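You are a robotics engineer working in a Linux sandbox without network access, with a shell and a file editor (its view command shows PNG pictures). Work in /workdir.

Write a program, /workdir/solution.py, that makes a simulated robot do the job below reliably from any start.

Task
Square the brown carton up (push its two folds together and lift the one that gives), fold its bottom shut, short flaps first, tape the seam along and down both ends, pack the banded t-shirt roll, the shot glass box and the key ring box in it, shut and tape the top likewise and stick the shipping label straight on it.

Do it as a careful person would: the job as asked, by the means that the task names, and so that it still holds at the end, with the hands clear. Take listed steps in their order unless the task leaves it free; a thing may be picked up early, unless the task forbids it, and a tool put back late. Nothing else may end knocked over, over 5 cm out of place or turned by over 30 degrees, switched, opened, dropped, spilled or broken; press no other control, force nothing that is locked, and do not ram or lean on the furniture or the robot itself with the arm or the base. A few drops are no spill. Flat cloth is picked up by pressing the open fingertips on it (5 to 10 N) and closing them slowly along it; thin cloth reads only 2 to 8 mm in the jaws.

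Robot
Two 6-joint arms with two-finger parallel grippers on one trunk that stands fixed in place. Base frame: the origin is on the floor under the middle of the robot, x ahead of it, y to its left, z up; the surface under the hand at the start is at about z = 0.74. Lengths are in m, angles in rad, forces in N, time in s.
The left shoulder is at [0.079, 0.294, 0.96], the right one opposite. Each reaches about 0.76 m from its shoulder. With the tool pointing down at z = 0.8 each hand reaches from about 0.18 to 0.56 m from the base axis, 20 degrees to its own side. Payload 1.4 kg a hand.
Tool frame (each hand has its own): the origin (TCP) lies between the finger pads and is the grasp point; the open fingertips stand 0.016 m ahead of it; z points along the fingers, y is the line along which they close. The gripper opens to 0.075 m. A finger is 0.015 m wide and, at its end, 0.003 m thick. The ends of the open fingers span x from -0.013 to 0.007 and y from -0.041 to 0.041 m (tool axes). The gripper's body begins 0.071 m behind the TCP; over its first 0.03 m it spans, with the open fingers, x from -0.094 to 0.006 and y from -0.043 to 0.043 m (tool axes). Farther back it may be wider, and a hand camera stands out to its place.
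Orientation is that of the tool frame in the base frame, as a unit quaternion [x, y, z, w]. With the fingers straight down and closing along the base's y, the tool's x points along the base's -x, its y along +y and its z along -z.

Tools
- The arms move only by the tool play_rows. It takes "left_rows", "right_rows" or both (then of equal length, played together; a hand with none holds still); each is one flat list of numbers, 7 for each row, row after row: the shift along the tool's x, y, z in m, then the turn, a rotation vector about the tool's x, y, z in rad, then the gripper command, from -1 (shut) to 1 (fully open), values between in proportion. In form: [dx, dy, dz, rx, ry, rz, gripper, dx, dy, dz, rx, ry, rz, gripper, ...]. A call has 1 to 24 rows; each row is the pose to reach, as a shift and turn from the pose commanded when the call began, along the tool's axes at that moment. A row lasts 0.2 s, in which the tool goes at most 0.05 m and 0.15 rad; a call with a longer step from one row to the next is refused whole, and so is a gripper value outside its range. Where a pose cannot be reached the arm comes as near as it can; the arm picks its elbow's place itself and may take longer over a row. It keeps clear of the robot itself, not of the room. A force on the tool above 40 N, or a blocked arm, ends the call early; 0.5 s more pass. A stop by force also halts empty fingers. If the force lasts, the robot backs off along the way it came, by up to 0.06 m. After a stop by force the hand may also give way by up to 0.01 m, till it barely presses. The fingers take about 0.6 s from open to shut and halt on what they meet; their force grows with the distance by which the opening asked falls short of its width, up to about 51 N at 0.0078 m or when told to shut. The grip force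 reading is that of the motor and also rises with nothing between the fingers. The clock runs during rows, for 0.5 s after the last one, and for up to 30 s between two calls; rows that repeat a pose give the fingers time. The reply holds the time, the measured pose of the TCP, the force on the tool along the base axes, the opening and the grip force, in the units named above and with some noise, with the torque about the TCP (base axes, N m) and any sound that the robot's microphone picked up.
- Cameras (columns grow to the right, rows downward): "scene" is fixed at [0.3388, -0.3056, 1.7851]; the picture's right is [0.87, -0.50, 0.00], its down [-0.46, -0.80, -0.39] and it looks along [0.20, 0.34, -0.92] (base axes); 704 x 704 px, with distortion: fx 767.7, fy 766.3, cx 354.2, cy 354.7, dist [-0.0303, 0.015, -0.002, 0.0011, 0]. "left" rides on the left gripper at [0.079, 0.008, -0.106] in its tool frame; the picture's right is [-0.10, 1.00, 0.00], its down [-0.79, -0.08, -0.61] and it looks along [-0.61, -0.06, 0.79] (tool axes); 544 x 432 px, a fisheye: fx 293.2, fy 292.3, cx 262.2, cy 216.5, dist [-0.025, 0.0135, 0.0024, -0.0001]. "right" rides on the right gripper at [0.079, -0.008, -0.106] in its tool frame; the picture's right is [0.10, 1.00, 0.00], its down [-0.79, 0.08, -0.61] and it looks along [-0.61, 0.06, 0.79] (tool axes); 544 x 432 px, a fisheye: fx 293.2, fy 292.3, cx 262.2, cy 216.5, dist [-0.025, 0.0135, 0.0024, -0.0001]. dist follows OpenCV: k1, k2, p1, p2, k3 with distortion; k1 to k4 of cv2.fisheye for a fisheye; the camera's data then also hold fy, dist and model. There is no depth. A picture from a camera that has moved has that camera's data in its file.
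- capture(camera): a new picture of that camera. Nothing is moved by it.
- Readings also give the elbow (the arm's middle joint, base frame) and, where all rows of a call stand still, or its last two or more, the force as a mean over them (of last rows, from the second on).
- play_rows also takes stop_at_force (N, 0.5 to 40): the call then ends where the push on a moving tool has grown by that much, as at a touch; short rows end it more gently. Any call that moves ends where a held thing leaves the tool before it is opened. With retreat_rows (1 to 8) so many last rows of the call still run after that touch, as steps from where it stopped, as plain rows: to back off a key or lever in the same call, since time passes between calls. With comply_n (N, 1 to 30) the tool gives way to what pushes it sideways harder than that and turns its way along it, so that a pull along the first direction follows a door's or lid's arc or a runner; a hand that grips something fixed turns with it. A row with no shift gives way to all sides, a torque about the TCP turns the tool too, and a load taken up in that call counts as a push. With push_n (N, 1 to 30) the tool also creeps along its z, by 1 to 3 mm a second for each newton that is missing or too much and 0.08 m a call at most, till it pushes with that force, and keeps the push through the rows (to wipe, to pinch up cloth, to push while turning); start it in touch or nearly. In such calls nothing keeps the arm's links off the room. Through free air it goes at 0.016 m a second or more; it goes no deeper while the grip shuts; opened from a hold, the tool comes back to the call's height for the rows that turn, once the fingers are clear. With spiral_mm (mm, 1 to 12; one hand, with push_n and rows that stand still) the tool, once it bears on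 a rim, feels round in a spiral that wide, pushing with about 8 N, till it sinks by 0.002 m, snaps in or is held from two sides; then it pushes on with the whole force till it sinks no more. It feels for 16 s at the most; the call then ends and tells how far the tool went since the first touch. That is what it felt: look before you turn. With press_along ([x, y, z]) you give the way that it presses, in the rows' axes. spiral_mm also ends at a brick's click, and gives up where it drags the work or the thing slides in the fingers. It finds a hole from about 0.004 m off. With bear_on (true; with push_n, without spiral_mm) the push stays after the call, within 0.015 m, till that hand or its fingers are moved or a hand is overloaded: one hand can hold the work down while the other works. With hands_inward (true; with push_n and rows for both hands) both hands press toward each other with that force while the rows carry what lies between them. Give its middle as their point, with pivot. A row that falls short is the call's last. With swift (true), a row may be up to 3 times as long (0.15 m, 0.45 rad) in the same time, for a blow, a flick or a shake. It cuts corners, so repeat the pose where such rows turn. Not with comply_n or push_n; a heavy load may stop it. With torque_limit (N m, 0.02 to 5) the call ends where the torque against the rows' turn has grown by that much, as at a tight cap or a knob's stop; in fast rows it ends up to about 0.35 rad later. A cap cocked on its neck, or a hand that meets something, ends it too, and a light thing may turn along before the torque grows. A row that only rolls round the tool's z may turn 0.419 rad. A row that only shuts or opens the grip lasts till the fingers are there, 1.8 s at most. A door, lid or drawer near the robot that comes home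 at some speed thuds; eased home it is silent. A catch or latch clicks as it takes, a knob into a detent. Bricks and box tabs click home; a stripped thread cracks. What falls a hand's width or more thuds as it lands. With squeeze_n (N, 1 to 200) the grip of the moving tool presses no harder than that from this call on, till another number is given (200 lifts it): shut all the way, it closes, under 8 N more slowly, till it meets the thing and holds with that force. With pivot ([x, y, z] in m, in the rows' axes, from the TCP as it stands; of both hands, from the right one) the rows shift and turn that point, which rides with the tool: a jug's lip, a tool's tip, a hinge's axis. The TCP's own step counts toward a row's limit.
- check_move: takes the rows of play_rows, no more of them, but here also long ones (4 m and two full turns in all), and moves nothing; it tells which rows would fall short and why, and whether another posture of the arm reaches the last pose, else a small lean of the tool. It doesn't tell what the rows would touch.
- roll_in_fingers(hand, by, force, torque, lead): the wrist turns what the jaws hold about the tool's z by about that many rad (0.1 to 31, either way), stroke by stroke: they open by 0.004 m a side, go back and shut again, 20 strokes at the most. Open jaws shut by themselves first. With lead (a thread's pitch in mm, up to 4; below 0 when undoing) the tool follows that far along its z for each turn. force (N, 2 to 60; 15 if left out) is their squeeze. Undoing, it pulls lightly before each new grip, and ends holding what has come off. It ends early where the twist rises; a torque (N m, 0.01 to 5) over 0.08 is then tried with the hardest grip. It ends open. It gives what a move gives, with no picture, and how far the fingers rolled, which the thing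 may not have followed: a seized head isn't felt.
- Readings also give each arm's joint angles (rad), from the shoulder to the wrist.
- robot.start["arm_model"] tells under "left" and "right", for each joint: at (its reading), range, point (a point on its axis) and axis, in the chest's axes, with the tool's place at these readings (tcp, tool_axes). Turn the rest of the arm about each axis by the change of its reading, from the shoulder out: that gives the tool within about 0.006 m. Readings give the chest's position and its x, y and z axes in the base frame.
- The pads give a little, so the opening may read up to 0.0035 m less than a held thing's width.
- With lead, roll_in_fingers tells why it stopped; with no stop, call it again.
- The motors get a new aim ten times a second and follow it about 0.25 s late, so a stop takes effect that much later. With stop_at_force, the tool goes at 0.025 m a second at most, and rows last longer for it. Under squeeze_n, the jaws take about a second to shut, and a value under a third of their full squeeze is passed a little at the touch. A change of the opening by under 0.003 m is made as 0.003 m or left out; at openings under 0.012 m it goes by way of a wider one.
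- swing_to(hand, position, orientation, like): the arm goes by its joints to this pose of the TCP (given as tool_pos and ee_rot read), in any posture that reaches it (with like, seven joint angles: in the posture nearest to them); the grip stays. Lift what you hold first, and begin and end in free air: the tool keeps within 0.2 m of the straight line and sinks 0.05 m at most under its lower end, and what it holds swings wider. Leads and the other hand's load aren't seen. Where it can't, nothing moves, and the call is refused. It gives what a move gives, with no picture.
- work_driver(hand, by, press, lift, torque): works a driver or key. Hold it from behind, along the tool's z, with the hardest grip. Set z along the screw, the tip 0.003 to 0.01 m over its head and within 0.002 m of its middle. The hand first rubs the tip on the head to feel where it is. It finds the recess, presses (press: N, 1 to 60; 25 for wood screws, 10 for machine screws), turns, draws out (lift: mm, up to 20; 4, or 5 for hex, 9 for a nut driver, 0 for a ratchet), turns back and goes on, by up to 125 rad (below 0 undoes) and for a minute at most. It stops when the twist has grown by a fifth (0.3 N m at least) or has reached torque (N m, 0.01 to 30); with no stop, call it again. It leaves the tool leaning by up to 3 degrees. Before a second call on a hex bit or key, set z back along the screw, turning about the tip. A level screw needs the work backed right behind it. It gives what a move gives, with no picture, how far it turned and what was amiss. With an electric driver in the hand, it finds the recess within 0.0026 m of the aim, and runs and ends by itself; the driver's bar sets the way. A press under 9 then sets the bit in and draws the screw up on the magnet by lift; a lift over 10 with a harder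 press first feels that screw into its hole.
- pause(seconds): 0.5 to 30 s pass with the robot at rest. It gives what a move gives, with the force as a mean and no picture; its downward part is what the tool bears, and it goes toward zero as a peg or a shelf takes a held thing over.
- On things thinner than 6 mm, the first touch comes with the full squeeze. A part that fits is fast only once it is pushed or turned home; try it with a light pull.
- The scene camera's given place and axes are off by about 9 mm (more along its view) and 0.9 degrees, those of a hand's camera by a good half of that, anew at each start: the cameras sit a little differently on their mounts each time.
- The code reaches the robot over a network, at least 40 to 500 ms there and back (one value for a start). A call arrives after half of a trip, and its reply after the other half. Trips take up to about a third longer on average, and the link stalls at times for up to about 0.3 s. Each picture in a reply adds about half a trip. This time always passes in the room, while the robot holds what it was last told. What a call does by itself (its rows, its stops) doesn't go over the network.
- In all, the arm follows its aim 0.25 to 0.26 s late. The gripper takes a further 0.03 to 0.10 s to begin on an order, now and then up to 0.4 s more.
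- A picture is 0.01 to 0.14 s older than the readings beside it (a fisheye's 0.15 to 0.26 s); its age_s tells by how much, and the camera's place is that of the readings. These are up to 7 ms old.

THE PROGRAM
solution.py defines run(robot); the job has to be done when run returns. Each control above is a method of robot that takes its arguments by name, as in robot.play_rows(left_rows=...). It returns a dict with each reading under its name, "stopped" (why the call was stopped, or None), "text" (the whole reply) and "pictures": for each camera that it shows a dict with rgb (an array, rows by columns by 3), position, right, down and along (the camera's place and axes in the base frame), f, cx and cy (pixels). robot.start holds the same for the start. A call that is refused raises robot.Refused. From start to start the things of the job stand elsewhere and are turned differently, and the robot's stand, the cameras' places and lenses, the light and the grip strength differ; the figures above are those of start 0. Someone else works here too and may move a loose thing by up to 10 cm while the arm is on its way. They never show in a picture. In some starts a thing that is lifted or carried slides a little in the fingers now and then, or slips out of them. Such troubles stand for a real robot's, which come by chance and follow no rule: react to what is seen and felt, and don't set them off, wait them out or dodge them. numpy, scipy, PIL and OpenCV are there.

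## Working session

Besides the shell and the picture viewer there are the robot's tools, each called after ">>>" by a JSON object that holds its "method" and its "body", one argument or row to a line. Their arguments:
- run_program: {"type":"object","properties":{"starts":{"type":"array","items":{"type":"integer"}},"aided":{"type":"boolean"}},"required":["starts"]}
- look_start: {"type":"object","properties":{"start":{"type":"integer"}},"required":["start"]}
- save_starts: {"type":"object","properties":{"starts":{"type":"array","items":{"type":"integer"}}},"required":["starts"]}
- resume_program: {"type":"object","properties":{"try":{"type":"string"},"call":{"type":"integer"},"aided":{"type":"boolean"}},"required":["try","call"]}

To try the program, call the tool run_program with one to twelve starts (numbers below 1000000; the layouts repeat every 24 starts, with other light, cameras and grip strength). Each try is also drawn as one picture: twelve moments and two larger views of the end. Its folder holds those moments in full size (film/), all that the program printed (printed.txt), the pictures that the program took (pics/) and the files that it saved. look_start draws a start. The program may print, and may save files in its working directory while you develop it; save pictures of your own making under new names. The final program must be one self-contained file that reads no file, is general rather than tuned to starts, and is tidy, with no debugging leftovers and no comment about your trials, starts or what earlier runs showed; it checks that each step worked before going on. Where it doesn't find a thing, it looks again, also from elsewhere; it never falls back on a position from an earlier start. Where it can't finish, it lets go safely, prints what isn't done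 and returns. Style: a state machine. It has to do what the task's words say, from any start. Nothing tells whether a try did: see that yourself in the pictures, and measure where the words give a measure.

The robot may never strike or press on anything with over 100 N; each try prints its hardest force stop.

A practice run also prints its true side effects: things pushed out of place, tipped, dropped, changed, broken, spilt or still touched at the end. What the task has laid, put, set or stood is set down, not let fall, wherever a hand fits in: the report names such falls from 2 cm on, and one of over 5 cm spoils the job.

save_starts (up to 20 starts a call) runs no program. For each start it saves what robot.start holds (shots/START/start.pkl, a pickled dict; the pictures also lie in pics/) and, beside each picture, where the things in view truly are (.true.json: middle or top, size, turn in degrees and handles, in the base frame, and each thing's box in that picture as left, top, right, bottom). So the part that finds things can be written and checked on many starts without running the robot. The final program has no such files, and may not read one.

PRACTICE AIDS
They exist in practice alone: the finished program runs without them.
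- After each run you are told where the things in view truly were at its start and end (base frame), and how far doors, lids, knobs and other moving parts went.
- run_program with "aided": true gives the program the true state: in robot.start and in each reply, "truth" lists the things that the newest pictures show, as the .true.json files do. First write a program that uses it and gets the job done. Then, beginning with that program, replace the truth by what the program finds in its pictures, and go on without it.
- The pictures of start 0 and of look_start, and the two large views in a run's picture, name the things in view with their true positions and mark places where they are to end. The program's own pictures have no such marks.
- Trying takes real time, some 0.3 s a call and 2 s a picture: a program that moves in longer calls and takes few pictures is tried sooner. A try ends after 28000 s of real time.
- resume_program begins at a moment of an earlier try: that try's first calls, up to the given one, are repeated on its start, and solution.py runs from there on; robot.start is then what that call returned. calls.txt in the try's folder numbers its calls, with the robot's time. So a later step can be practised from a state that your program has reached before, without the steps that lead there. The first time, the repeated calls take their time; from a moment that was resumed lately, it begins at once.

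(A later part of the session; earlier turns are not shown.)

```bash
cd /workdir; cat src/2_arms.py src/3_things.py
```

```text
# -------------------------------------------------------------------------------------------------------------- arms

UPPER_ARM, FOREARM, FOREARM_BEND, WRIST = 0.264, np.hypot(0.245, 0.06), np.arctan2(0.06, 0.245), 0.074
WRIST_IN_TOOL = np.array([-0.044, 0.0, -0.1663])
FINGERTIP, CAMERA_IN_TOOL = np.array([0.0, 0.0, 0.016]), np.array([0.079, 0.0, -0.106])
DOWN = axes_zx(-UP, -X)
WIDE_OPEN = 0.075
JOINT_LOW = np.array([-2.583, -1.536, 0.035, -1.536, 0.035, -2.059])
JOINT_HIGH = np.array([3.019, 2.059, 3.054, 1.536, 3.107, 2.059])
JOINT_STIFFNESS = np.array([80.0, 80.0, 80.0, 10.0, 10.0, 10.0])
GUARDED_BALLS = np.array([[-0.044, 0, -0.125, 0.071], [-0.044, 0, -0.085, 0.042], [0.085, 0, -0.11, 0.032], [0, 0, 0, 0.035]])
GUARDED_ELBOW = 0.035
STAND = [box(pose(), [-0.3, -0.8, 0.5], [0.16, 0.8, 0.84]), box(pose(), [-0.3, -0.2, 0.5], [0.06, 0.2, 1.5]),
         box(pose(), [0, 0.24, 0.8], [0.098, 0.36, 1.0]), box(pose(), [0, -0.36, 0.8], [0.098, -0.24, 1.0])]
CLUTTER_TOP, TABLE_EDGE = TABLE + 0.075, 0.2
MAP_CORNER, MAP_CELL, MAP_SHAPE = np.array([0.1, -0.75]), 0.005, (160, 300)
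NO_BALLS = np.zeros((0, 4))


def tip(place, axes, point=FINGERTIP):
    """The tool pose that has the given axes and puts a point of the tool, by default the shut fingertips, at a place."""
    return pose(np.asarray(place, float) - axes @ point, axes)


def hand_balls(opening):
    """The gripper as balls (x, y, z, radius) in the tool's frame."""
    w = opening / 2
    finger = np.array([[-0.003, w + 0.002, 0.006, 0.010], [-0.008, w + 0.004, -0.015, 0.014], [-0.028, w + 0.004, -0.018, 0.012],
                       [-0.012, w + 0.007, -0.045, 0.018], [-0.047, w + 0.007, -0.047, 0.018],
                       [-0.018, w + 0.007, -0.078, 0.024], [-0.070, w + 0.007, -0.078, 0.024]])
    body = [[-0.044, 0, -0.088, 0.042], [-0.044, 0, -0.125, 0.055], [0.035, 0, -0.118, 0.018], [0.085, 0, -0.11, 0.03]]
    return np.vstack([finger, finger * [1, -1, 1, 1], body])


class Links:
    """An arm's geometry. The offsets are what its joints truly stand beyond their readings; the shift moves its base."""

    def __init__(self, side, offsets=np.zeros(6), shift=ORIGIN):
        self.side, self.offsets, self.base = side, offsets, np.array([0.06, 0.3 * side, 0.96]) + shift

    def forward(self, q):
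        """The tool's poses and the places of shoulder, elbow, knuckle and wrist, for rows of joint readings."""
        s, q = self.side, q + self.offsets
        azimuth, pitch = -s * q[..., 0:1], q[..., 1:4].sum(-1, keepdims=True) - np.pi / 2
        yaw, roll = s * (q[..., 4:5] - np.pi / 2), -s * q[..., 5:6]
        out = np.concatenate([np.cos(azimuth), np.sin(azimuth), 0 * azimuth], -1)

        def leaning(angle):
            return np.sin(angle) * out + np.cos(angle) * UP

        shoulder = self.base + 0.02 * out
        elbow = shoulder + UPPER_ARM * leaning(q[..., 1:2])
        knuckle = elbow + FOREARM * leaning(q[..., 1:2] + q[..., 2:3] - FOREARM_BEND)
        wrist = knuckle + WRIST * leaning(pitch + np.pi / 2)
        z = np.cos(yaw) * leaning(pitch + np.pi / 2) + np.sin(yaw) * np.cross(UP, out)
        x = -np.cos(roll) * leaning(pitch) - np.sin(roll) * np.cross(z, leaning(pitch))
        T = np.zeros(q.shape[:-1] + (4, 4))
        T[..., :3, :3] = np.stack([x, np.cross(z, x), z], -1)
        T[..., :3, 3] = wrist - T[..., :3, :3] @ WRIST_IN_TOOL
        T[..., 3, 3] = 1
        return T, (shoulder, elbow, knuckle, wrist)

    def solve(self, T):
        """The joint readings for tool poses, and the room left to the nearest limit (rad; below 0 when out of reach)."""
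        s, T = self.side, np.asarray(T)
        x, z = T[..., :3, 0], T[..., :3, 2]
        wrist = T[..., :3, 3] + T[..., :3, :3] @ WRIST_IN_TOOL - self.base
        azimuth = np.arctan2(wrist[..., 1], wrist[..., 0])
        out = np.stack([np.cos(azimuth), np.sin(azimuth), 0 * azimuth], -1)
        yaw = np.arcsin(np.clip((z * np.cross(UP, out)).sum(-1), -1, 1))
        pitch = (np.arctan2(-z[..., 2], (z * out).sum(-1)) + 1.6) % (2 * np.pi) - 1.6
        under = -np.sin(pitch)[..., None] * out - np.cos(pitch)[..., None] * UP
        r, h = (wrist * out).sum(-1) - 0.02 - WRIST * np.cos(pitch), wrist[..., 2] + WRIST * np.sin(pitch)
        far = np.hypot(r, h)
        bend = np.arccos(np.clip((far ** 2 - UPPER_ARM ** 2 - FOREARM ** 2) / (2 * UPPER_ARM * FOREARM), -1, 1))
        lift = np.arctan2(r, h) - np.arctan2(FOREARM * np.sin(bend), UPPER_ARM + FOREARM * np.cos(bend))
        elbow = bend + FOREARM_BEND
        roll = np.arctan2((np.cross(under, x) * z).sum(-1), (under * x).sum(-1))
        q = np.stack([-s * azimuth, lift, elbow, pitch - lift - elbow + np.pi / 2, np.pi / 2 + s * yaw, -s * roll], -1) - self.offsets
        return q, np.minimum(np.minimum(q - JOINT_LOW, JOINT_HIGH - q).min(-1), 12 * (UPPER_ARM + FOREARM - far))

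    def true_pose(self, read):
        """Where the tool is when the robot reads it at a pose."""
        return self.forward(Links(self.side).solve(read)[0])[0]

    def balls(self, q, tool):
        """The centres and radii of the balls that stand for the arm: six up to the knuckle, knuckle, wrist, then the tool's."""
        T, (shoulder, elbow, knuckle, wrist) = self.forward(q)
        links = [(shoulder + elbow) / 2] + [elbow + t * (knuckle - elbow) for t in (0, 0.2, 0.4, 0.6, 0.8, 1)] + [wrist]
        held = tool[:, :3] @ np.swapaxes(T[..., :3, :3], -1, -2) + T[..., None, :3, 3]
        return np.concatenate([np.stack(links, -2), held], -2), np.array([0.05, 0.05, 0.04, 0.04, 0.04, 0.04, 0.06, 0.06, *tool[:, 3]])

    def reach(self, T):
        """The least room to the joints' limits (rad), to the robot's stand and from the camera to the table (0.1 for each cm)."""
        q, room = self.solve(T)
        centres = Links(self.side).balls(q, GUARDED_BALLS)[0][..., 6:, :]
        radii = np.array([0.04, 0.04, *GUARDED_BALLS[:, 3]])
        clear = [(box_distance(centres, b) - radii).min(-1) for b in STAND] + [centres[..., 4, 2] - radii[4] - TABLE]
        return np.minimum(room, 10 * np.min(clear, axis=0))

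    def bearing(self, place):
        return float(np.degrees(np.arctan2(place[1] - self.base[1], place[0] - self.base[0])))


@dataclass
class Room:
    """What an arm has to keep clear of: boxes, a map of the distances to the clutter on the table, and the other arm."""
    boxes: list
    clutter: np.ndarray
    other_arm: tuple = None

    def distances(self, points):
        """The distances of points from the clutter and from each box."""
        cell = np.clip(np.round((points[..., :2] - MAP_CORNER) / MAP_CELL).astype(int), 0, np.array(MAP_SHAPE) - 1)
        clutter = np.hypot(self.clutter[cell[..., 0], cell[..., 1]], np.maximum(points[..., 2] - CLUTTER_TOP, 0))
        return np.stack([clutter] + [box_distance(points, b) for b in self.boxes], -1)

    def clearances(self, arm, q, tool):
        """The least distances of an arm from the table (first), the stand, the things and the other arm."""
        centres, radii = arm.balls(q, tool)
        lower, sizes = centres[..., 4:, :], radii[4:]
        least = [(lower[..., 2] - sizes).min(-1) - TABLE] + [(box_distance(lower[..., 2:, :], b) - sizes[2:]).min(-1) for b in STAND]
        least += list(np.moveaxis((self.distances(lower) - sizes[:, None]).min(-2), -1, 0))
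        if self.other_arm is not None:
            others, other_radii = self.other_arm
            square = (centres ** 2).sum(-1)[..., None] + (others ** 2).sum(-1) - 2 * centres @ others.T
            least.append((np.sqrt(np.maximum(square, 0)) - radii[:, None] - other_radii).min((-1, -2)))
        return np.stack(least, -1)


def ease(arm, poses, room, tool):
    """The room that an arm has at the worst of its poses: to its limits (rad), or to the things (0.1 at a touch, 0.15 for each cm)."""
    clear = room.clearances(arm, arm.solve(poses)[0], tool)[..., 1 + len(STAND):].min((-1, -2))
    return np.minimum(arm.reach(poses).min(-1), 0.1 + 15 * clear)


def choose(arm, poses_for, options, room, tool, cost=lambda *option: 0.0):
    """The option whose poses are easiest, less its cost."""
    options = list(options)
    poses = np.array([poses_for(*option) for option in options])
    in_reach = arm.reach(poses).min(-1)
    score = np.minimum(ease(arm, poses, room, tool), 0.35) + 5 * np.minimum(in_reach - 0.05, 0)
    best = int(np.argmax(score - [cost(*option) for option in options]))
    if in_reach[best] < 0:
        raise Trouble(f"the {arm.name} hand cannot reach")
    return options[best]


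def find_way(arm, start, goal, tool, room, margin):
    """Rows of joint angles that lead from start to goal round the obstacles, and how far they cut into the margin."""
    ends = arm.solve([start, goal])[0]
    tight = np.minimum(room.clearances(arm, ends, tool), margin)
    end_balls = arm.balls(ends, tool)[0]
    t = np.linspace(0, 1, 12, endpoint=False)[:, None]

    def lay(vias):
        knots = [np.broadcast_to(ends[0], vias[:, 0].shape), *np.swapaxes(vias, 0, 1), np.broadcast_to(ends[1], vias[:, 0].shape)]
        return np.concatenate([a[:, None] + t * (b - a)[:, None] for a, b in zip(knots, knots[1:])] + [knots[-1][:, None]], 1)

    def judge(vias):
        q = lay(vias)
        centres = arm.balls(q, tool)[0]
        away = [np.linalg.norm(centres - balls, axis=-1).max(-1)[..., None] for balls in end_balls]
        wanted = np.minimum(margin, np.minimum(*[clear + 0.12 * d for clear, d in zip(tight, away)]))
        cut = np.maximum(wanted - room.clearances(arm, q, tool), 0).max(-1)
        outward = np.stack([np.cos(q[..., 0]), -arm.side * np.sin(q[..., 0])], -1)
        cut = np.maximum(cut, 0.07 - ((centres[..., 7, :2] - arm.base[:2]) * outward).sum(-1))
        steps = np.linalg.norm(np.diff(centres, axis=1), axis=-1).max(-1)
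        carried_high = 3 * (arm.load.weight > 0) * centres[..., -1, 2].max(1)
        return steps.sum(1) + 2 * (steps ** 2).sum(1) + carried_high + 60 * cut.max(1) + 10 * cut.sum(1), cut.max(1)

    def limited(vias):
        return np.clip(vias, np.maximum(JOINT_LOW + 0.06, [-9, -9, 0.55, -9, -9, -9]), JOINT_HIGH - 0.06)

    seeds = [[ends[0] + k / 4 * (ends[1] - ends[0]) for k in (1, 2, 3)]]
    for back, height in ((0.0, 0.05), (0.0, 0.12), (0.05, 0.03), (0.06, 0.1)):
        first, last = arm.solve([raised(backed(T, back), height) for T in (start, goal)])[0]
        seeds += [limited(np.array([first, (first + last) / 2 - [0, lift, 0, -lift, 0, 0], last])) for lift in (0, 0.3)]
    seeds, dice, found = np.array(seeds), np.random.default_rng(0), []
    costs, cuts = judge(seeds)
    for i in np.argsort(costs)[:3]:
        best, cost, cut = seeds[i], costs[i], cuts[i]
        for rounds in range(35):
            if cut < 0.002 and (i == 0 or rounds > 10):
                break
            noise = dice.choice([0.03, 0.08, 0.2, 0.5], (32, 1, 1)) * (dice.normal(size=(32, 1, 6)) + dice.normal(size=(32, 3, 6)))
            tries = limited(best + noise * (dice.random((32, 3, 1)) < 0.6))
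            new_costs, new_cuts = judge(tries)
            k = int(np.argmin(new_costs))
            if new_costs[k] < cost:
                best, cost, cut = tries[k], new_costs[k], new_cuts[k]
        found.append((cut, best))
        if cut < 0.3 * margin:
            break
    cut, best = min(found, key=lambda way: way[0])
    return lay(best[None])[0], cut


def thinned(poses, step=0.04, turn=7.5):
    """The same way in as few rows as the limits of a row allow."""
    fine = [poses[0]]
    for A, B in zip(poses, poses[1:]):
        d, a = apart(A, B)
        n = int(5 * max(d / step, a / turn)) + 1
        fine += [blend(A, B, (i + 1) / n) for i in range(n)]
    rows = [fine[0]]
    for T, following in zip(fine[1:], fine[2:]):
        if not near(rows[-1], following, step, turn):
            rows.append(T)
    return rows[1:] + [fine[-1]]


Load = namedtuple("Load", "balls weight middle point", defaults=(NO_BALLS, 0.0, FINGERTIP, FINGERTIP))
Load.__doc__ = "What a hand holds, in the tool's frame: its shape, weight, centre of mass and the point that does the pushing."


class Arm(Links):
    """An arm that is moved by true tool poses in the base frame, with its give under loads and pushes allowed for."""

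    def __init__(self, rig, name, side):
        super().__init__(side)
        self.rig, self.name, self.other, self.load, self.held = rig, name, None, Load(), None
        self.jaws, self.sent, self.goal, self.push = self.opening, self.read, self.at, ORIGIN

    def take_aim(self):
        """Gives the arm its aim as a pose rather than a step, since a stopped call leaves it unknown."""
        try:
            self.rig.last = self.rig.robot.swing_to(hand=self.name, position=self.sent[:3, 3].tolist(), like=list(self.rig.last[self.name + "_joint angles"]),
                                                    orientation=Rotation.from_matrix(self.sent[:3, :3]).as_quat().tolist())
        except self.rig.robot.Refused:
            self.sent, self.goal, self.push = self.read, self.at, ORIGIN

    def adopt(self, links):
        self.offsets, self.base = links.offsets, links.base
        self.goal = self.true_pose(self.sent)

    @property
    def read(self):
        last = self.rig.last
        return pose(last[self.name + "_tool_pos"], Rotation.from_quat(last[self.name + "_ee_rot"]).as_matrix())

    @property
    def at(self):
        return self.true_pose(self.read)

    @property
    def opening(self):
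        return self.rig.last[self.name + "_finger_gap"]

    @property
    def tool(self):
        return np.vstack([hand_balls(max(self.opening, self.jaws)), self.load.balls])

    def shape(self, T=None):
        return self.balls(self.solve(self.at if T is None else T)[0], self.tool)

    def aim(self, T, push):
        """The pose to ask for so that the tool is at T while it bears its load and exerts the push."""
        q, load = self.solve(T)[0], self.load
        nearby = self.forward(q + np.vstack([np.zeros(6), 1e-5 * np.eye(6)]))[0]
        work = (nearby @ [*load.middle, 1])[:, 2] * load.weight + (nearby @ [*load.point, 1])[:, :3] @ push
        return Links(self.side).forward(q + (work[1:] - work[0]) / 1e-5 / JOINT_STIFFNESS)[0]

    def move(self, way, push=None, **options):
        self.rig.go({self: way}, push=None if push is None else {self: push}, **options)

    def grip(self, width, squeeze=200):
        """Sets the jaws and returns the opening that they come to. A springy thing may halt the call; it is then repeated."""
        goal, self.jaws = self.goal, width
        try:
            self.move(goal, hold=4, squeeze_n=squeeze)
        except Trouble:
            self.move(goal, hold=3, squeeze_n=squeeze)
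        return self.opening

    def settle(self, goal, rounds=1):
        """Takes out what friction and load have left between the tool and a place."""
        for _ in range(rounds):
            miss = goal[:3, 3] - self.at[:3, 3]
            if np.linalg.norm(miss) > 0.0015:
                self.move(moved(self.goal, np.clip(miss, -0.015, 0.015)), step=0.006)

    def travel(self, goal, room, width=None, margin=0.02):
        """Goes to a pose through free air and sets the jaws on the way."""
        if self.reach(goal) < -0.02:
            raise Trouble(f"the {self.name} hand cannot reach")
        if width is not None:
            self.jaws = width
        centres, radii = self.other.shape()
        radii[1:4] += GUARDED_ELBOW
        q, cut = find_way(self, self.goal, goal, self.tool, replace(room, other_arm=(centres, radii)), margin)
        if cut > 0.8 * margin:
            raise Trouble(f"the {self.name} arm finds no free way")
        self.push = ORIGIN
        self.rig.play({self: thinned([self.goal, *self.forward(q[1:-1])[0], goal]) + [goal]})


class Rig:
    """The link to the robot, which plays the moves of one arm or of both."""

    def __init__(self, robot):
        self.robot, self.last, self.sounds = robot, robot.start, []
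        self.arms = left, right = Arm(self, "left", 1.0), Arm(self, "right", -1.0)
        left.other, right.other = right, left

    def play(self, paths, pushes=None, **options):
        """Plays equally long lists of poses, one for each arm that moves."""
        count = len(next(iter(paths.values())))
        pushes = pushes or {arm: [arm.push] * count for arm in paths}
        table, before = [], {arm: arm.sent for arm in paths}
        for k in range(count):
            aims = {arm: arm.aim(paths[arm][k], pushes[arm][k]) for arm in paths}
            n = int(max(max(d / 0.049, a / 8.45) for d, a in (apart(before[arm], aims[arm]) for arm in paths))) + 1
            table += [{arm: blend(before[arm], aims[arm], (i + 1) / n) for arm in paths} for i in range(n)]
            before = aims
        for part in np.array_split(np.arange(len(table)), -(-len(table) // 24)):
            rows = {}
            for arm in paths:
                grip = np.clip(2 * arm.jaws / WIDE_OPEN - 1, -1, 1)
                steps = [inv(arm.sent) @ table[k][arm] for k in part]
                rows[arm.name + "_rows"] = [round(float(v), 6) for D in steps
                                            for v in (*D[:3, 3], *Rotation.from_matrix(D[:3, :3]).as_rotvec(), grip)]
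            try:
                self.last = self.robot.play_rows(**rows, **options)
            except self.robot.Refused as refusal:
                raise Trouble(f"a move was refused: {refusal}") from None
            self.sounds += re.findall(r"\w+", " ".join(re.findall(r"heard: (.*)", self.last["text"])))
            for arm in paths:
                arm.sent, arm.goal, arm.push = table[part[-1]][arm], paths[arm][-1], pushes[arm][-1]
            if trouble := self.last["stopped"] or ("out of reach" in self.last["text"] and "a pose was out of reach"):
                for arm in paths:
                    arm.sent, arm.goal, arm.push = arm.aim(arm.at, ORIGIN), arm.at, ORIGIN
                for arm in self.arms:
                    arm.take_aim()
                raise Trouble(trouble)

    def go(self, ways, step=0.04, turn=8.0, hold=0, push=None, **options):
        """Moves arms together through their poses, by at most `step` and `turn` a row, and adds `hold` rows at rest.

        `push` gives for an arm the force to exert at each of its poses, or one force for all; it stays until changed."""
        push = push or {}
        ways = {arm: np.reshape(ways.get(arm, arm.goal), (-1, 4, 4)) for arm in self.arms if arm in ways or arm in push}
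        legs = max(len(way) for way in ways.values())
        ways = {arm: [arm.goal, *way, *[way[-1]] * (legs - len(way))] for arm, way in ways.items()}
        forces = {arm: [arm.push, *np.broadcast_to(push.get(arm, arm.push), (legs, 3))] for arm in ways}
        paths, pushes = {arm: [] for arm in ways}, {arm: [] for arm in ways}
        for k in range(legs):
            gaps = [apart(way[k], way[k + 1]) for way in ways.values()]
            change = max(np.linalg.norm(f[k + 1] - f[k]) for f in forces.values())
            n = max(1, int(np.ceil(max(change / 3, *(max(d / step, a / turn) for d, a in gaps)) - 1e-6)))
            shares = [(i + 1) / n for i in range(n)] + [1.0] * (hold if k == legs - 1 else 0)
            for arm, way in ways.items():
                paths[arm] += [blend(way[k], way[k + 1], t) for t in shares]
                pushes[arm] += [forces[arm][k] + t * (forces[arm][k + 1] - forces[arm][k]) for t in shares]
        self.play(paths, pushes, **options)

    def picture(self, camera):
        return self.robot.capture(camera=camera)["pictures"][camera]


# ------------------------------------------------------------------------------------------------------------ things

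HALF_LONG, HALF_WIDE, HALF_HIGH, FLAP, BOARD = 0.1067, 0.0767, 0.053, 0.074, 0.0035
SHORT_FLAPS, LONG_FLAPS = (0, 2), (1, 3)
FLAT_SHEAR = 88.0


@dataclass(frozen=True)
class Carton:
    """The carton. Its frame has x along the seam and z out of the end that is being worked on.

    The sides are numbered from +x round by +y. `flaps` and `under` tell how far the flaps at this end and at the other
    are folded in; `shear` is how far the walls are from square."""
    frame: np.ndarray
    shear: float = 0.0
    flaps: tuple = (0.0, 0.0, 0.0, 0.0)
    under: tuple = (0.0, 0.0, 0.0, 0.0)

    @property
    def standing(self):
        return self.frame[2, 2] > 0.7

    def hinge(self, k):
        """The frame of a flap's crease: x along it, y inward, z up the wall."""
        across = np.array([sin(self.shear), cos(self.shear), 0.0])
        sign = 1 if k < 2 else -1
        if k in LONG_FLAPS:
            inside, axes = sign * (HALF_WIDE - BOARD / 2) * across + 0.051 * UP, axes_zy(UP, -sign * Y)
        else:
            inside, axes = sign * (HALF_LONG - BOARD / 2) * X + 0.047 * UP, axes_zx(UP, sign * across)
        return self.frame @ pose(inside - BOARD / 2 * axes[:, 1], axes)

    def flap(self, k, angle=None):
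        return self.hinge(k) @ pose(axes=rot(X, -(self.flaps[k] if angle is None else angle)))

    def folded(self, k, angle):
        return replace(self, flaps=tuple(float(angle) if i == k else a for i, a in enumerate(self.flaps)))

    def at(self, frame):
        return replace(self, frame=frame)

    def reversed(self):
        """The same carton, with the other end as the one that is being worked on."""
        order = (0, 3, 2, 1)
        return Carton(self.frame @ pose(axes=rot(X, 180)), -self.shear, tuple(self.under[k] for k in order),
                      tuple(self.flaps[k] for k in order))

    def boxes(self, skip=None):
        """Its shape as obstacles, which may leave one flap out."""
        half = np.array([HALF_LONG + HALF_WIDE * abs(sin(self.shear)), HALF_WIDE * cos(self.shear)]) + 0.003
        shapes = [box(self.frame, [*-half, -HALF_HIGH - FLAP * cos(min(self.under))], [*half, HALF_HIGH])]
        for k in range(4):
            n = 0.105 if k in LONG_FLAPS else 0.074
            if k != skip:
                shapes.append(box(self.flap(k), [-n, -0.002, 0], [n, 0.002, FLAP]))
        return shapes


def lying(x, y, yaw, shear):
    """The carton on a long wall, with the end that is being worked on to the left of the seam's direction."""
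    axes = rot(UP, yaw) @ np.column_stack([X, -UP, Y])
    return Carton(pose([x, y, TABLE + BOARD + (HALF_WIDE - BOARD / 2) * cos(shear)], axes), shear)


Good = namedtuple("Good", "size hand grip_height squeeze side lean")
GOODS = {"t-shirt roll": Good((0.15, 0.054, 0.04), "left", 0.026, 15, 0.036, 20),
         "shot glass box": Good((0.088, 0.045, 0.045), "right", 0.032, 15, 0.028, 10),
         "key ring box": Good((0.09, 0.05, 0.026), "right", 0.024, 15, 0.028, 6)}
CARTON, GUN, LABEL = "carton", "tape gun", "label"

# The gun's frame is in the middle of its handle, with x toward the head and z up while it lies on its side.
GUN_HEIGHT, GUN_WEIGHT, HANDLE_WIDTH, ROLLER_RADIUS = TABLE + 0.029, 3.8, 0.022, 0.0125
ROLLER, ROLL_TOP, GUN_MIDDLE = np.array([[0.234, -0.033, 0.0], [0.127, 0.027, 0.024], [0.115, 0.01, 0.0]])
TAPE_GRIP = pose([0.045, 0, -0.004], axes_zx(-UP, X))
GUN_BALLS = np.array([[-0.045, 0, 0, 0.02], [-0.015, 0, 0, 0.02], [0.015, 0, 0, 0.02], [0.05, 0, 0, 0.02], [0.127, 0.027, 0, 0.058],
                      [0.1, -0.01, -0.018, 0.014], [0.19, -0.015, 0, 0.026], [0.234, -0.033, 0.014, 0.0135],
                      [0.234, -0.033, -0.014, 0.0135]])

# The label's frame is in its middle, with x away from the end that overhangs the feeder.
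LABEL_HEIGHT, LABEL_LENGTH, LABEL_WIDTH = TABLE + 0.075, 0.114, 0.076
HEIGHTS = {GUN: GUN_HEIGHT, LABEL: LABEL_HEIGHT}


def thing_boxes(name, T):
    """The shape of a loose thing, or of the label with its feeder, at a pose."""
    if name == GUN:
        return [box(T, [-0.06, -0.012, -0.029], [0.06, 0.012, 0.016]), box(T, [0.06, -0.03, -0.029], [0.185, 0.082, 0.029]),
                box(T, [0.18, -0.047, -0.029], [0.248, 0.02, 0.029])]
    if name == LABEL:
        return [box(T, [-0.033, -0.06, -0.075], [0.085, 0.06, 0]), box(T, [-0.057, -0.038, -0.002], [0, 0.038, 0])]
    length, width, height = GOODS[name].size
    return [box(T, [-length / 2, -width / 2, 0], [length / 2, width / 2, height])]
```

```bash
cd /workdir; cat dev/ed.py dev/dryrun dev/dryall dev/lib.py | head -220
```

```text
import glob
def sub(a,b,n=1):
    fs=[f for f in sorted(glob.glob('/workdir/src/*.py'))+['/workdir/dev/harness.py'] if a in open(f).read()]
    assert len(fs)==1,(len(fs),a[:80]); s=open(fs[0]).read(); assert n is None or s.count(a)==n,(s.count(a),a[:80]); open(fs[0],'w').write(s.replace(a,b))
def between(a,z,b):
    fs=[f for f in sorted(glob.glob('/workdir/src/*.py')) if a in open(f).read()]
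    assert len(fs)==1,(len(fs),a[:80]); s=open(fs[0]).read(); assert s.count(a)==1,a; i=s.index(a); j=s.index(z,i) if z else len(s); open(fs[0],'w').write(s[:i]+b+s[j:])
#!/usr/bin/env python3
# dryrun start... : runs the dev build against a robot that goes where it is told
import sys,json,pickle,glob,time
src="".join(open(f).read() for f in sorted(glob.glob('/workdir/src/*.py')))+open('/workdir/dev/harness.py').read()
open('/workdir/tmp/dry.py','w').write(src)
exec(compile(src,'/workdir/tmp/dry.py','exec')); DRY=True; MAX_TROUBLES=0
for a in sys.argv[1:]:
    if '=' in a: exec(a)
QUIET=globals().get('QUIET',True)
def note(*a):
    if not QUIET or str(a[0]).startswith(('!!','**','== END','Trace',*globals().get('SHOW',()))): print('   ',*a)
HANDS=('left','right')
class Fake:
    Refused=KeyError
    def __init__(s,n):
        s.start=pickle.load(open(f'/workdir/shots/{n}/start.pkl','rb')); s.state=dict(s.start); s.truth=[]; s.t=0
        for c in ('left','right','scene'): s.truth+=json.load(open(f'/workdir/shots/{n}/pics/000_{c}.true.json'))['things']
        s.T={h:pose(s.start[h+'_tool_pos'],Rotation.from_quat(s.start[h+'_ee_rot']).as_matrix()) for h in HANDS}
    def play_rows(s,**kw):
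        for h in HANDS:
            if h+'_rows' in kw:
                r=np.reshape(kw[h+'_rows'],(-1,7)); s.T[h]=T=s.T[h]@pose(r[-1,:3],Rotation.from_rotvec(r[-1,3:6]).as_matrix())
                gap=(r[-1,6]+1)*0.0375
                if gap==0:
                    f=sys._getframe()
                    while f and f.f_code.co_name!='pick_up': f=f.f_back
                    gap=f.f_locals['width'] if f else s.state[h+'_finger_gap'] if getattr(JOB,h).held else 0.0025
                s.state={**s.state,h+'_tool_pos':T[:3,3],h+'_ee_rot':Rotation.from_matrix(T[:3,:3]).as_quat(),h+'_finger_gap':gap}
        s.t+=0.2*len(r)+0.7
        return {**s.state,'text':'heard: rip rip','stopped':None,'time':s.t}
    def capture(s,camera): return {**s.state,'pictures':s.start['pictures'],'truth':s.truth,'time':s.t}
def dry_check(rig,paths):
    n=len(next(iter(paths.values()))); P={h:np.array(paths.get(h,[h.goal]*n)) for h in rig.arms}
    B={h:h.balls(h.solve(P[h])[0],h.tool) for h in rig.arms}; L,R=B.values()
    D=(np.linalg.norm(L[0][:,:,None]-R[0][:,None],axis=-1)-L[1][:,None]-R[1]); d=D.min()
    if d<-0.004: note('!!ARMS',JOB.state,where(),round(d,3),[int(i) for i in np.unravel_index(D.argmin(),D.shape)])
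    if JOB.carton is None: return
    for h in paths:
        for name,T in JOB.places.items():
            c=min((box_distance(B[h][0],b)-B[h][1]).min() for b in thing_boxes(name,T))
            g=sys._getframe(); mine=set()
            while g:
                if g.f_code.co_name in('pick_up','set_down'): mine.add(g.f_locals['name'])
                g=g.f_back
            if c<0.0 and name not in mine and not (h.held and h.held.name==name) and not (name==LABEL and JOB.state=='label'): note('!!HIT',JOB.state,where(),h.name,name,round(c,3))
        c=(Room([],JOB.clutter).distances(B[h][0])[...,0]-B[h][1]).min()
        if c<-0.002: note('!!CLUTTER',JOB.state,where(),h.name,round(c,3))
_p2=Rig.play
def _ideal(self,paths,pushes=None,**o):
    _p2(self,paths,pushes,**o)
    for a in paths:
        G=a.goal; f=sys._getframe()
        while f and f.f_code.co_name not in('up_near_end','down_far_end'): f=f.f_back
        if f and a.held:
            k=f.f_locals['self']; L=f.f_locals
            if f.f_code.co_name=='down_far_end':
                if L.get('s',0)>0.118: G=raised(G,-0.006)
            else:
                if a.push@k.along>3.9 and 'wall' not in L: G=moved(G,-0.011*k.along)
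                if a.push[2]<-3.9 and 'beside_wall' not in L: G=raised(G,0.0065)
        if JOB.state=='prise' and a.name=='right' and G[2,3]>0.79: G=raised(G,-0.01)
        T=Links(a.side).forward(a.solve(G)[0])[0]
        self.robot._r.state=self.last={**self.last,a.name+'_tool_pos':T[:3,3],a.name+'_ee_rot':Rotation.from_matrix(T[:3,:3]).as_quat()}
Rig.play=_ideal
def _cal(self):
    for arm in self.arms: self.rest(arm,55)
    for arm in self.arms:
        for T in Links(arm.side).forward(CALIBRATION_POSTURES)[0]: self.travel(arm,T,0.0,0.015)
        self.rest(arm,55)
    dice=np.random.default_rng(SEED); self.eyes.calibration=Calibration(np.concatenate([np.zeros(6),*[np.r_[np.zeros(6),ERR*np.clip(dice.normal(size=9),-1.6,1.6)] for _ in 'lr']]))
    for arm in self.arms: arm.adopt(self.eyes.calibration.links[arm.side])
    return 'survey'
Job.calibrate=_cal; ERR=globals().get('ERR',1.0); USE_TRUTH={"flat","carton","thing","gun","label"}
def find_carton(view,guess,*a): return guess
_ft=find_thing
def find_thing(view,name,was=None,*a):
    if was is not None: return None if name==LABEL and JOB.right.opening<0.01 and JOB.state=='label' and sys._getframe(1).f_code.co_name=='label' else was
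    T=MAPS[SEED][1][name] if SEED in MAPS else _ft(view,name)
    if T is None: T=_real['find_thing'](view,name)
    return level(0.56,0.31,GUN_HEIGHT,0) if T is None and name==GUN else T
MAPS=pickle.load(open('/workdir/tmp/maps.pkl','rb'))
def clutter_map(views,boxes):
    cells=grid(*[c+MAP_CELL*np.arange(n) for c,n in zip(MAP_CORNER,MAP_SHAPE)]); o=OFFSET
    x,y=(cells-o).T
    bad=((x>0.445)&(y<-0.29))|((y>0.48)&(x>0.28)&(x<0.52))|((x>0.735)&(y<0.25))
    if SEED in MAPS: bad=(MAPS[SEED][0].ravel()==0)&(cells[:,0]>0.22)&~((cells[:,0]<0.425+o[0])&(cells[:,1]<-0.25))
    return cv2.distanceTransform((~bad).reshape(MAP_SHAPE).astype(np.uint8),cv2.DIST_L2,5)*MAP_CELL
for a in sys.argv[1:]:
    if '=' in a: continue
    SEED=int(a); f=Fake(int(a)); w=np.array([t['centre'][:2] for t in f.truth if t['name']=='silicone wrap'] or [[0.472,-0.315]])
    OFFSET=np.array([w[:,0].min()-0.472,w[:,1].max()+0.315]); t0=time.time(); print('start',a,OFFSET)
    try: run(f)
    except Exception: pass
    print('    cpu %.0f'%(time.time()-t0))
#!/bin/bash
cd /workdir; A=("$@"); H=$(( (${#A[@]}+1)/2 ))
timeout 570 dev/dryrun $X ${A[@]:0:$H} > tmp/o1.txt & sleep 1; timeout 570 dev/dryrun $X ${A[@]:$H} > tmp/o2.txt; wait
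cat tmp/o1.txt tmp/o2.txt | grep -v "cpu \|== END None" | cut -c1-150 | awk '{k=$1 $2 $3 $4; if($1=="start"){delete seen} if(!(k in seen))print; seen[k]=1}'
import glob,json,pickle,os,sys,time
exec(compile("".join(open(f).read() for f in sorted(glob.glob('/workdir/src/*.py'))),'src','exec'))
np.set_printoptions(precision=3, suppress=True, linewidth=220)
def picture(p):
    p=p.replace('.png',''); d=json.load(open(p+'.json')); d['rgb']=cv2.imread(p+'.png')[...,::-1]; return d
def save(n,im,g=1): cv2.imwrite(f'/workdir/tmp/{n}.png',(255*(np.clip(im,0,255)[...,::-1]/255.)**g).astype(np.uint8))
def sheet(n,ims,cols,g=1):
    H=max(i.shape[0] for i in ims);W=max(i.shape[1] for i in ims)
    ims=[cv2.copyMakeBorder(np.ascontiguousarray(i).astype(np.uint8),0,H-i.shape[0]+2,0,W-i.shape[1]+2,0) for i in ims]
    while len(ims)%cols: ims.append(np.zeros_like(ims[0]))
    save(n,np.vstack([np.hstack(ims[k:k+cols]) for k in range(0,len(ims),cols)]),g)
def label_im(im,t): im=np.ascontiguousarray(im); cv2.putText(im,str(t),(3,12),0,0.42,(0,255,0),1); return im
def records(d):
    out=[]
    with open(d+'/views.pkl','rb') as f:
        while True:
            try: out.append(pickle.load(f))
            except EOFError: break
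    files=sorted([f for f in glob.glob(d+'/pics/*.png') if not os.path.basename(f).startswith('000')],key=lambda f:int(os.path.basename(f).split('_')[0]))
    ns=[r['n'] for r in out if r['kind']=='view']; file=dict(zip(ns[::-1],files[::-1]))
    for r in out:
        r['file']=file.get(r['n']); r['dir']=d; r['args']=[Carton(*a[1:]) if isinstance(a,tuple) and a and isinstance(a[0],str) and a[0]=='carton' else a for a in r['args']]
        r['T']={t['name'].replace('brown carton ',''):t for t in r['truth']}
    return out
def view_of(r,correction=None):
    v=View(picture(r['file']),r['blockers']); v.pose=v.given@(r['correction'] if correction is None else correction); return v
def rundirs(*ns): return [d for n in ns for d in sorted(glob.glob('/workdir/runs/%03d_*'%n),key=lambda d:int(d.split('start')[-1].split('_')[0]))]
_h=open('/workdir/dev/harness.py').read(); exec(_h[_h.index('TRUE_NAME ='):_h.index('def plain')])
def true_camera(v,T,report=False):
    """correction of the scene camera from things with truth"""
    P,U=[],[]
    for n in (*GOODS,LABEL):
        t=true_thing(T,n)
        if t is None: continue
        sp,l=LOOKS[n].find(v,t[:2,3]-0.04,t[:2,3]+0.04)
        if l>0.75:
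            z=np.median(LOOKS[n].points[:,2]); P.append([*t[:2,3],z]); U.append(v.project([sp[0],sp[1],z]))
    P,U=np.array(P),np.array(U); keep=v.pose
    def res(c):
        v.pose=v.given@pose(c[:3]*[0.006,0.006,0.012],Rotation.from_rotvec(0.009*c[3:]).as_matrix())
        return np.concatenate([((v.project(P)-U)/0.6).ravel(),c])
    r=res(least_squares(res,np.zeros(6)).x); C=inv(v.given)@v.pose; v.pose=keep
    if report: print('   true cam',len(P),'px rms %.2f'%(0.6*np.sqrt((r[:-6]**2).mean())),r[-6:])
    return C
def on_level(v,px,z):
    p=np.array([0.4,0,z])
    for _ in range(8):
        J=np.column_stack([(v.project(p+1e-4*e)-v.project(p))/1e-4 for e in (X,Y)]); p[:2]+=np.linalg.solve(J,px-v.project(p))
    return p

HANDS=("left","right"); SIDE={"left":1.0,"right":-1.0}
def load_ck(run,start,n):
    f=glob.glob('/workdir/runs/%03d_start%d/ck_%04d_*.pkl'%(run,start,n))[0]; d=pickle.load(open(f,'rb')); j=d['job']
    for k,v in j.items():
        if isinstance(v,tuple) and v and isinstance(v[0],str) and v[0]=='carton': j[k]=Carton(*v[1:])
    j['clutter']=j['clutter'].astype(float)
    j['arms']=[Links(a['side'],a['offsets'],a['base']-np.array([0.06,0.3*a['side'],0.96])) for a in d['arms']]
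    return j
```

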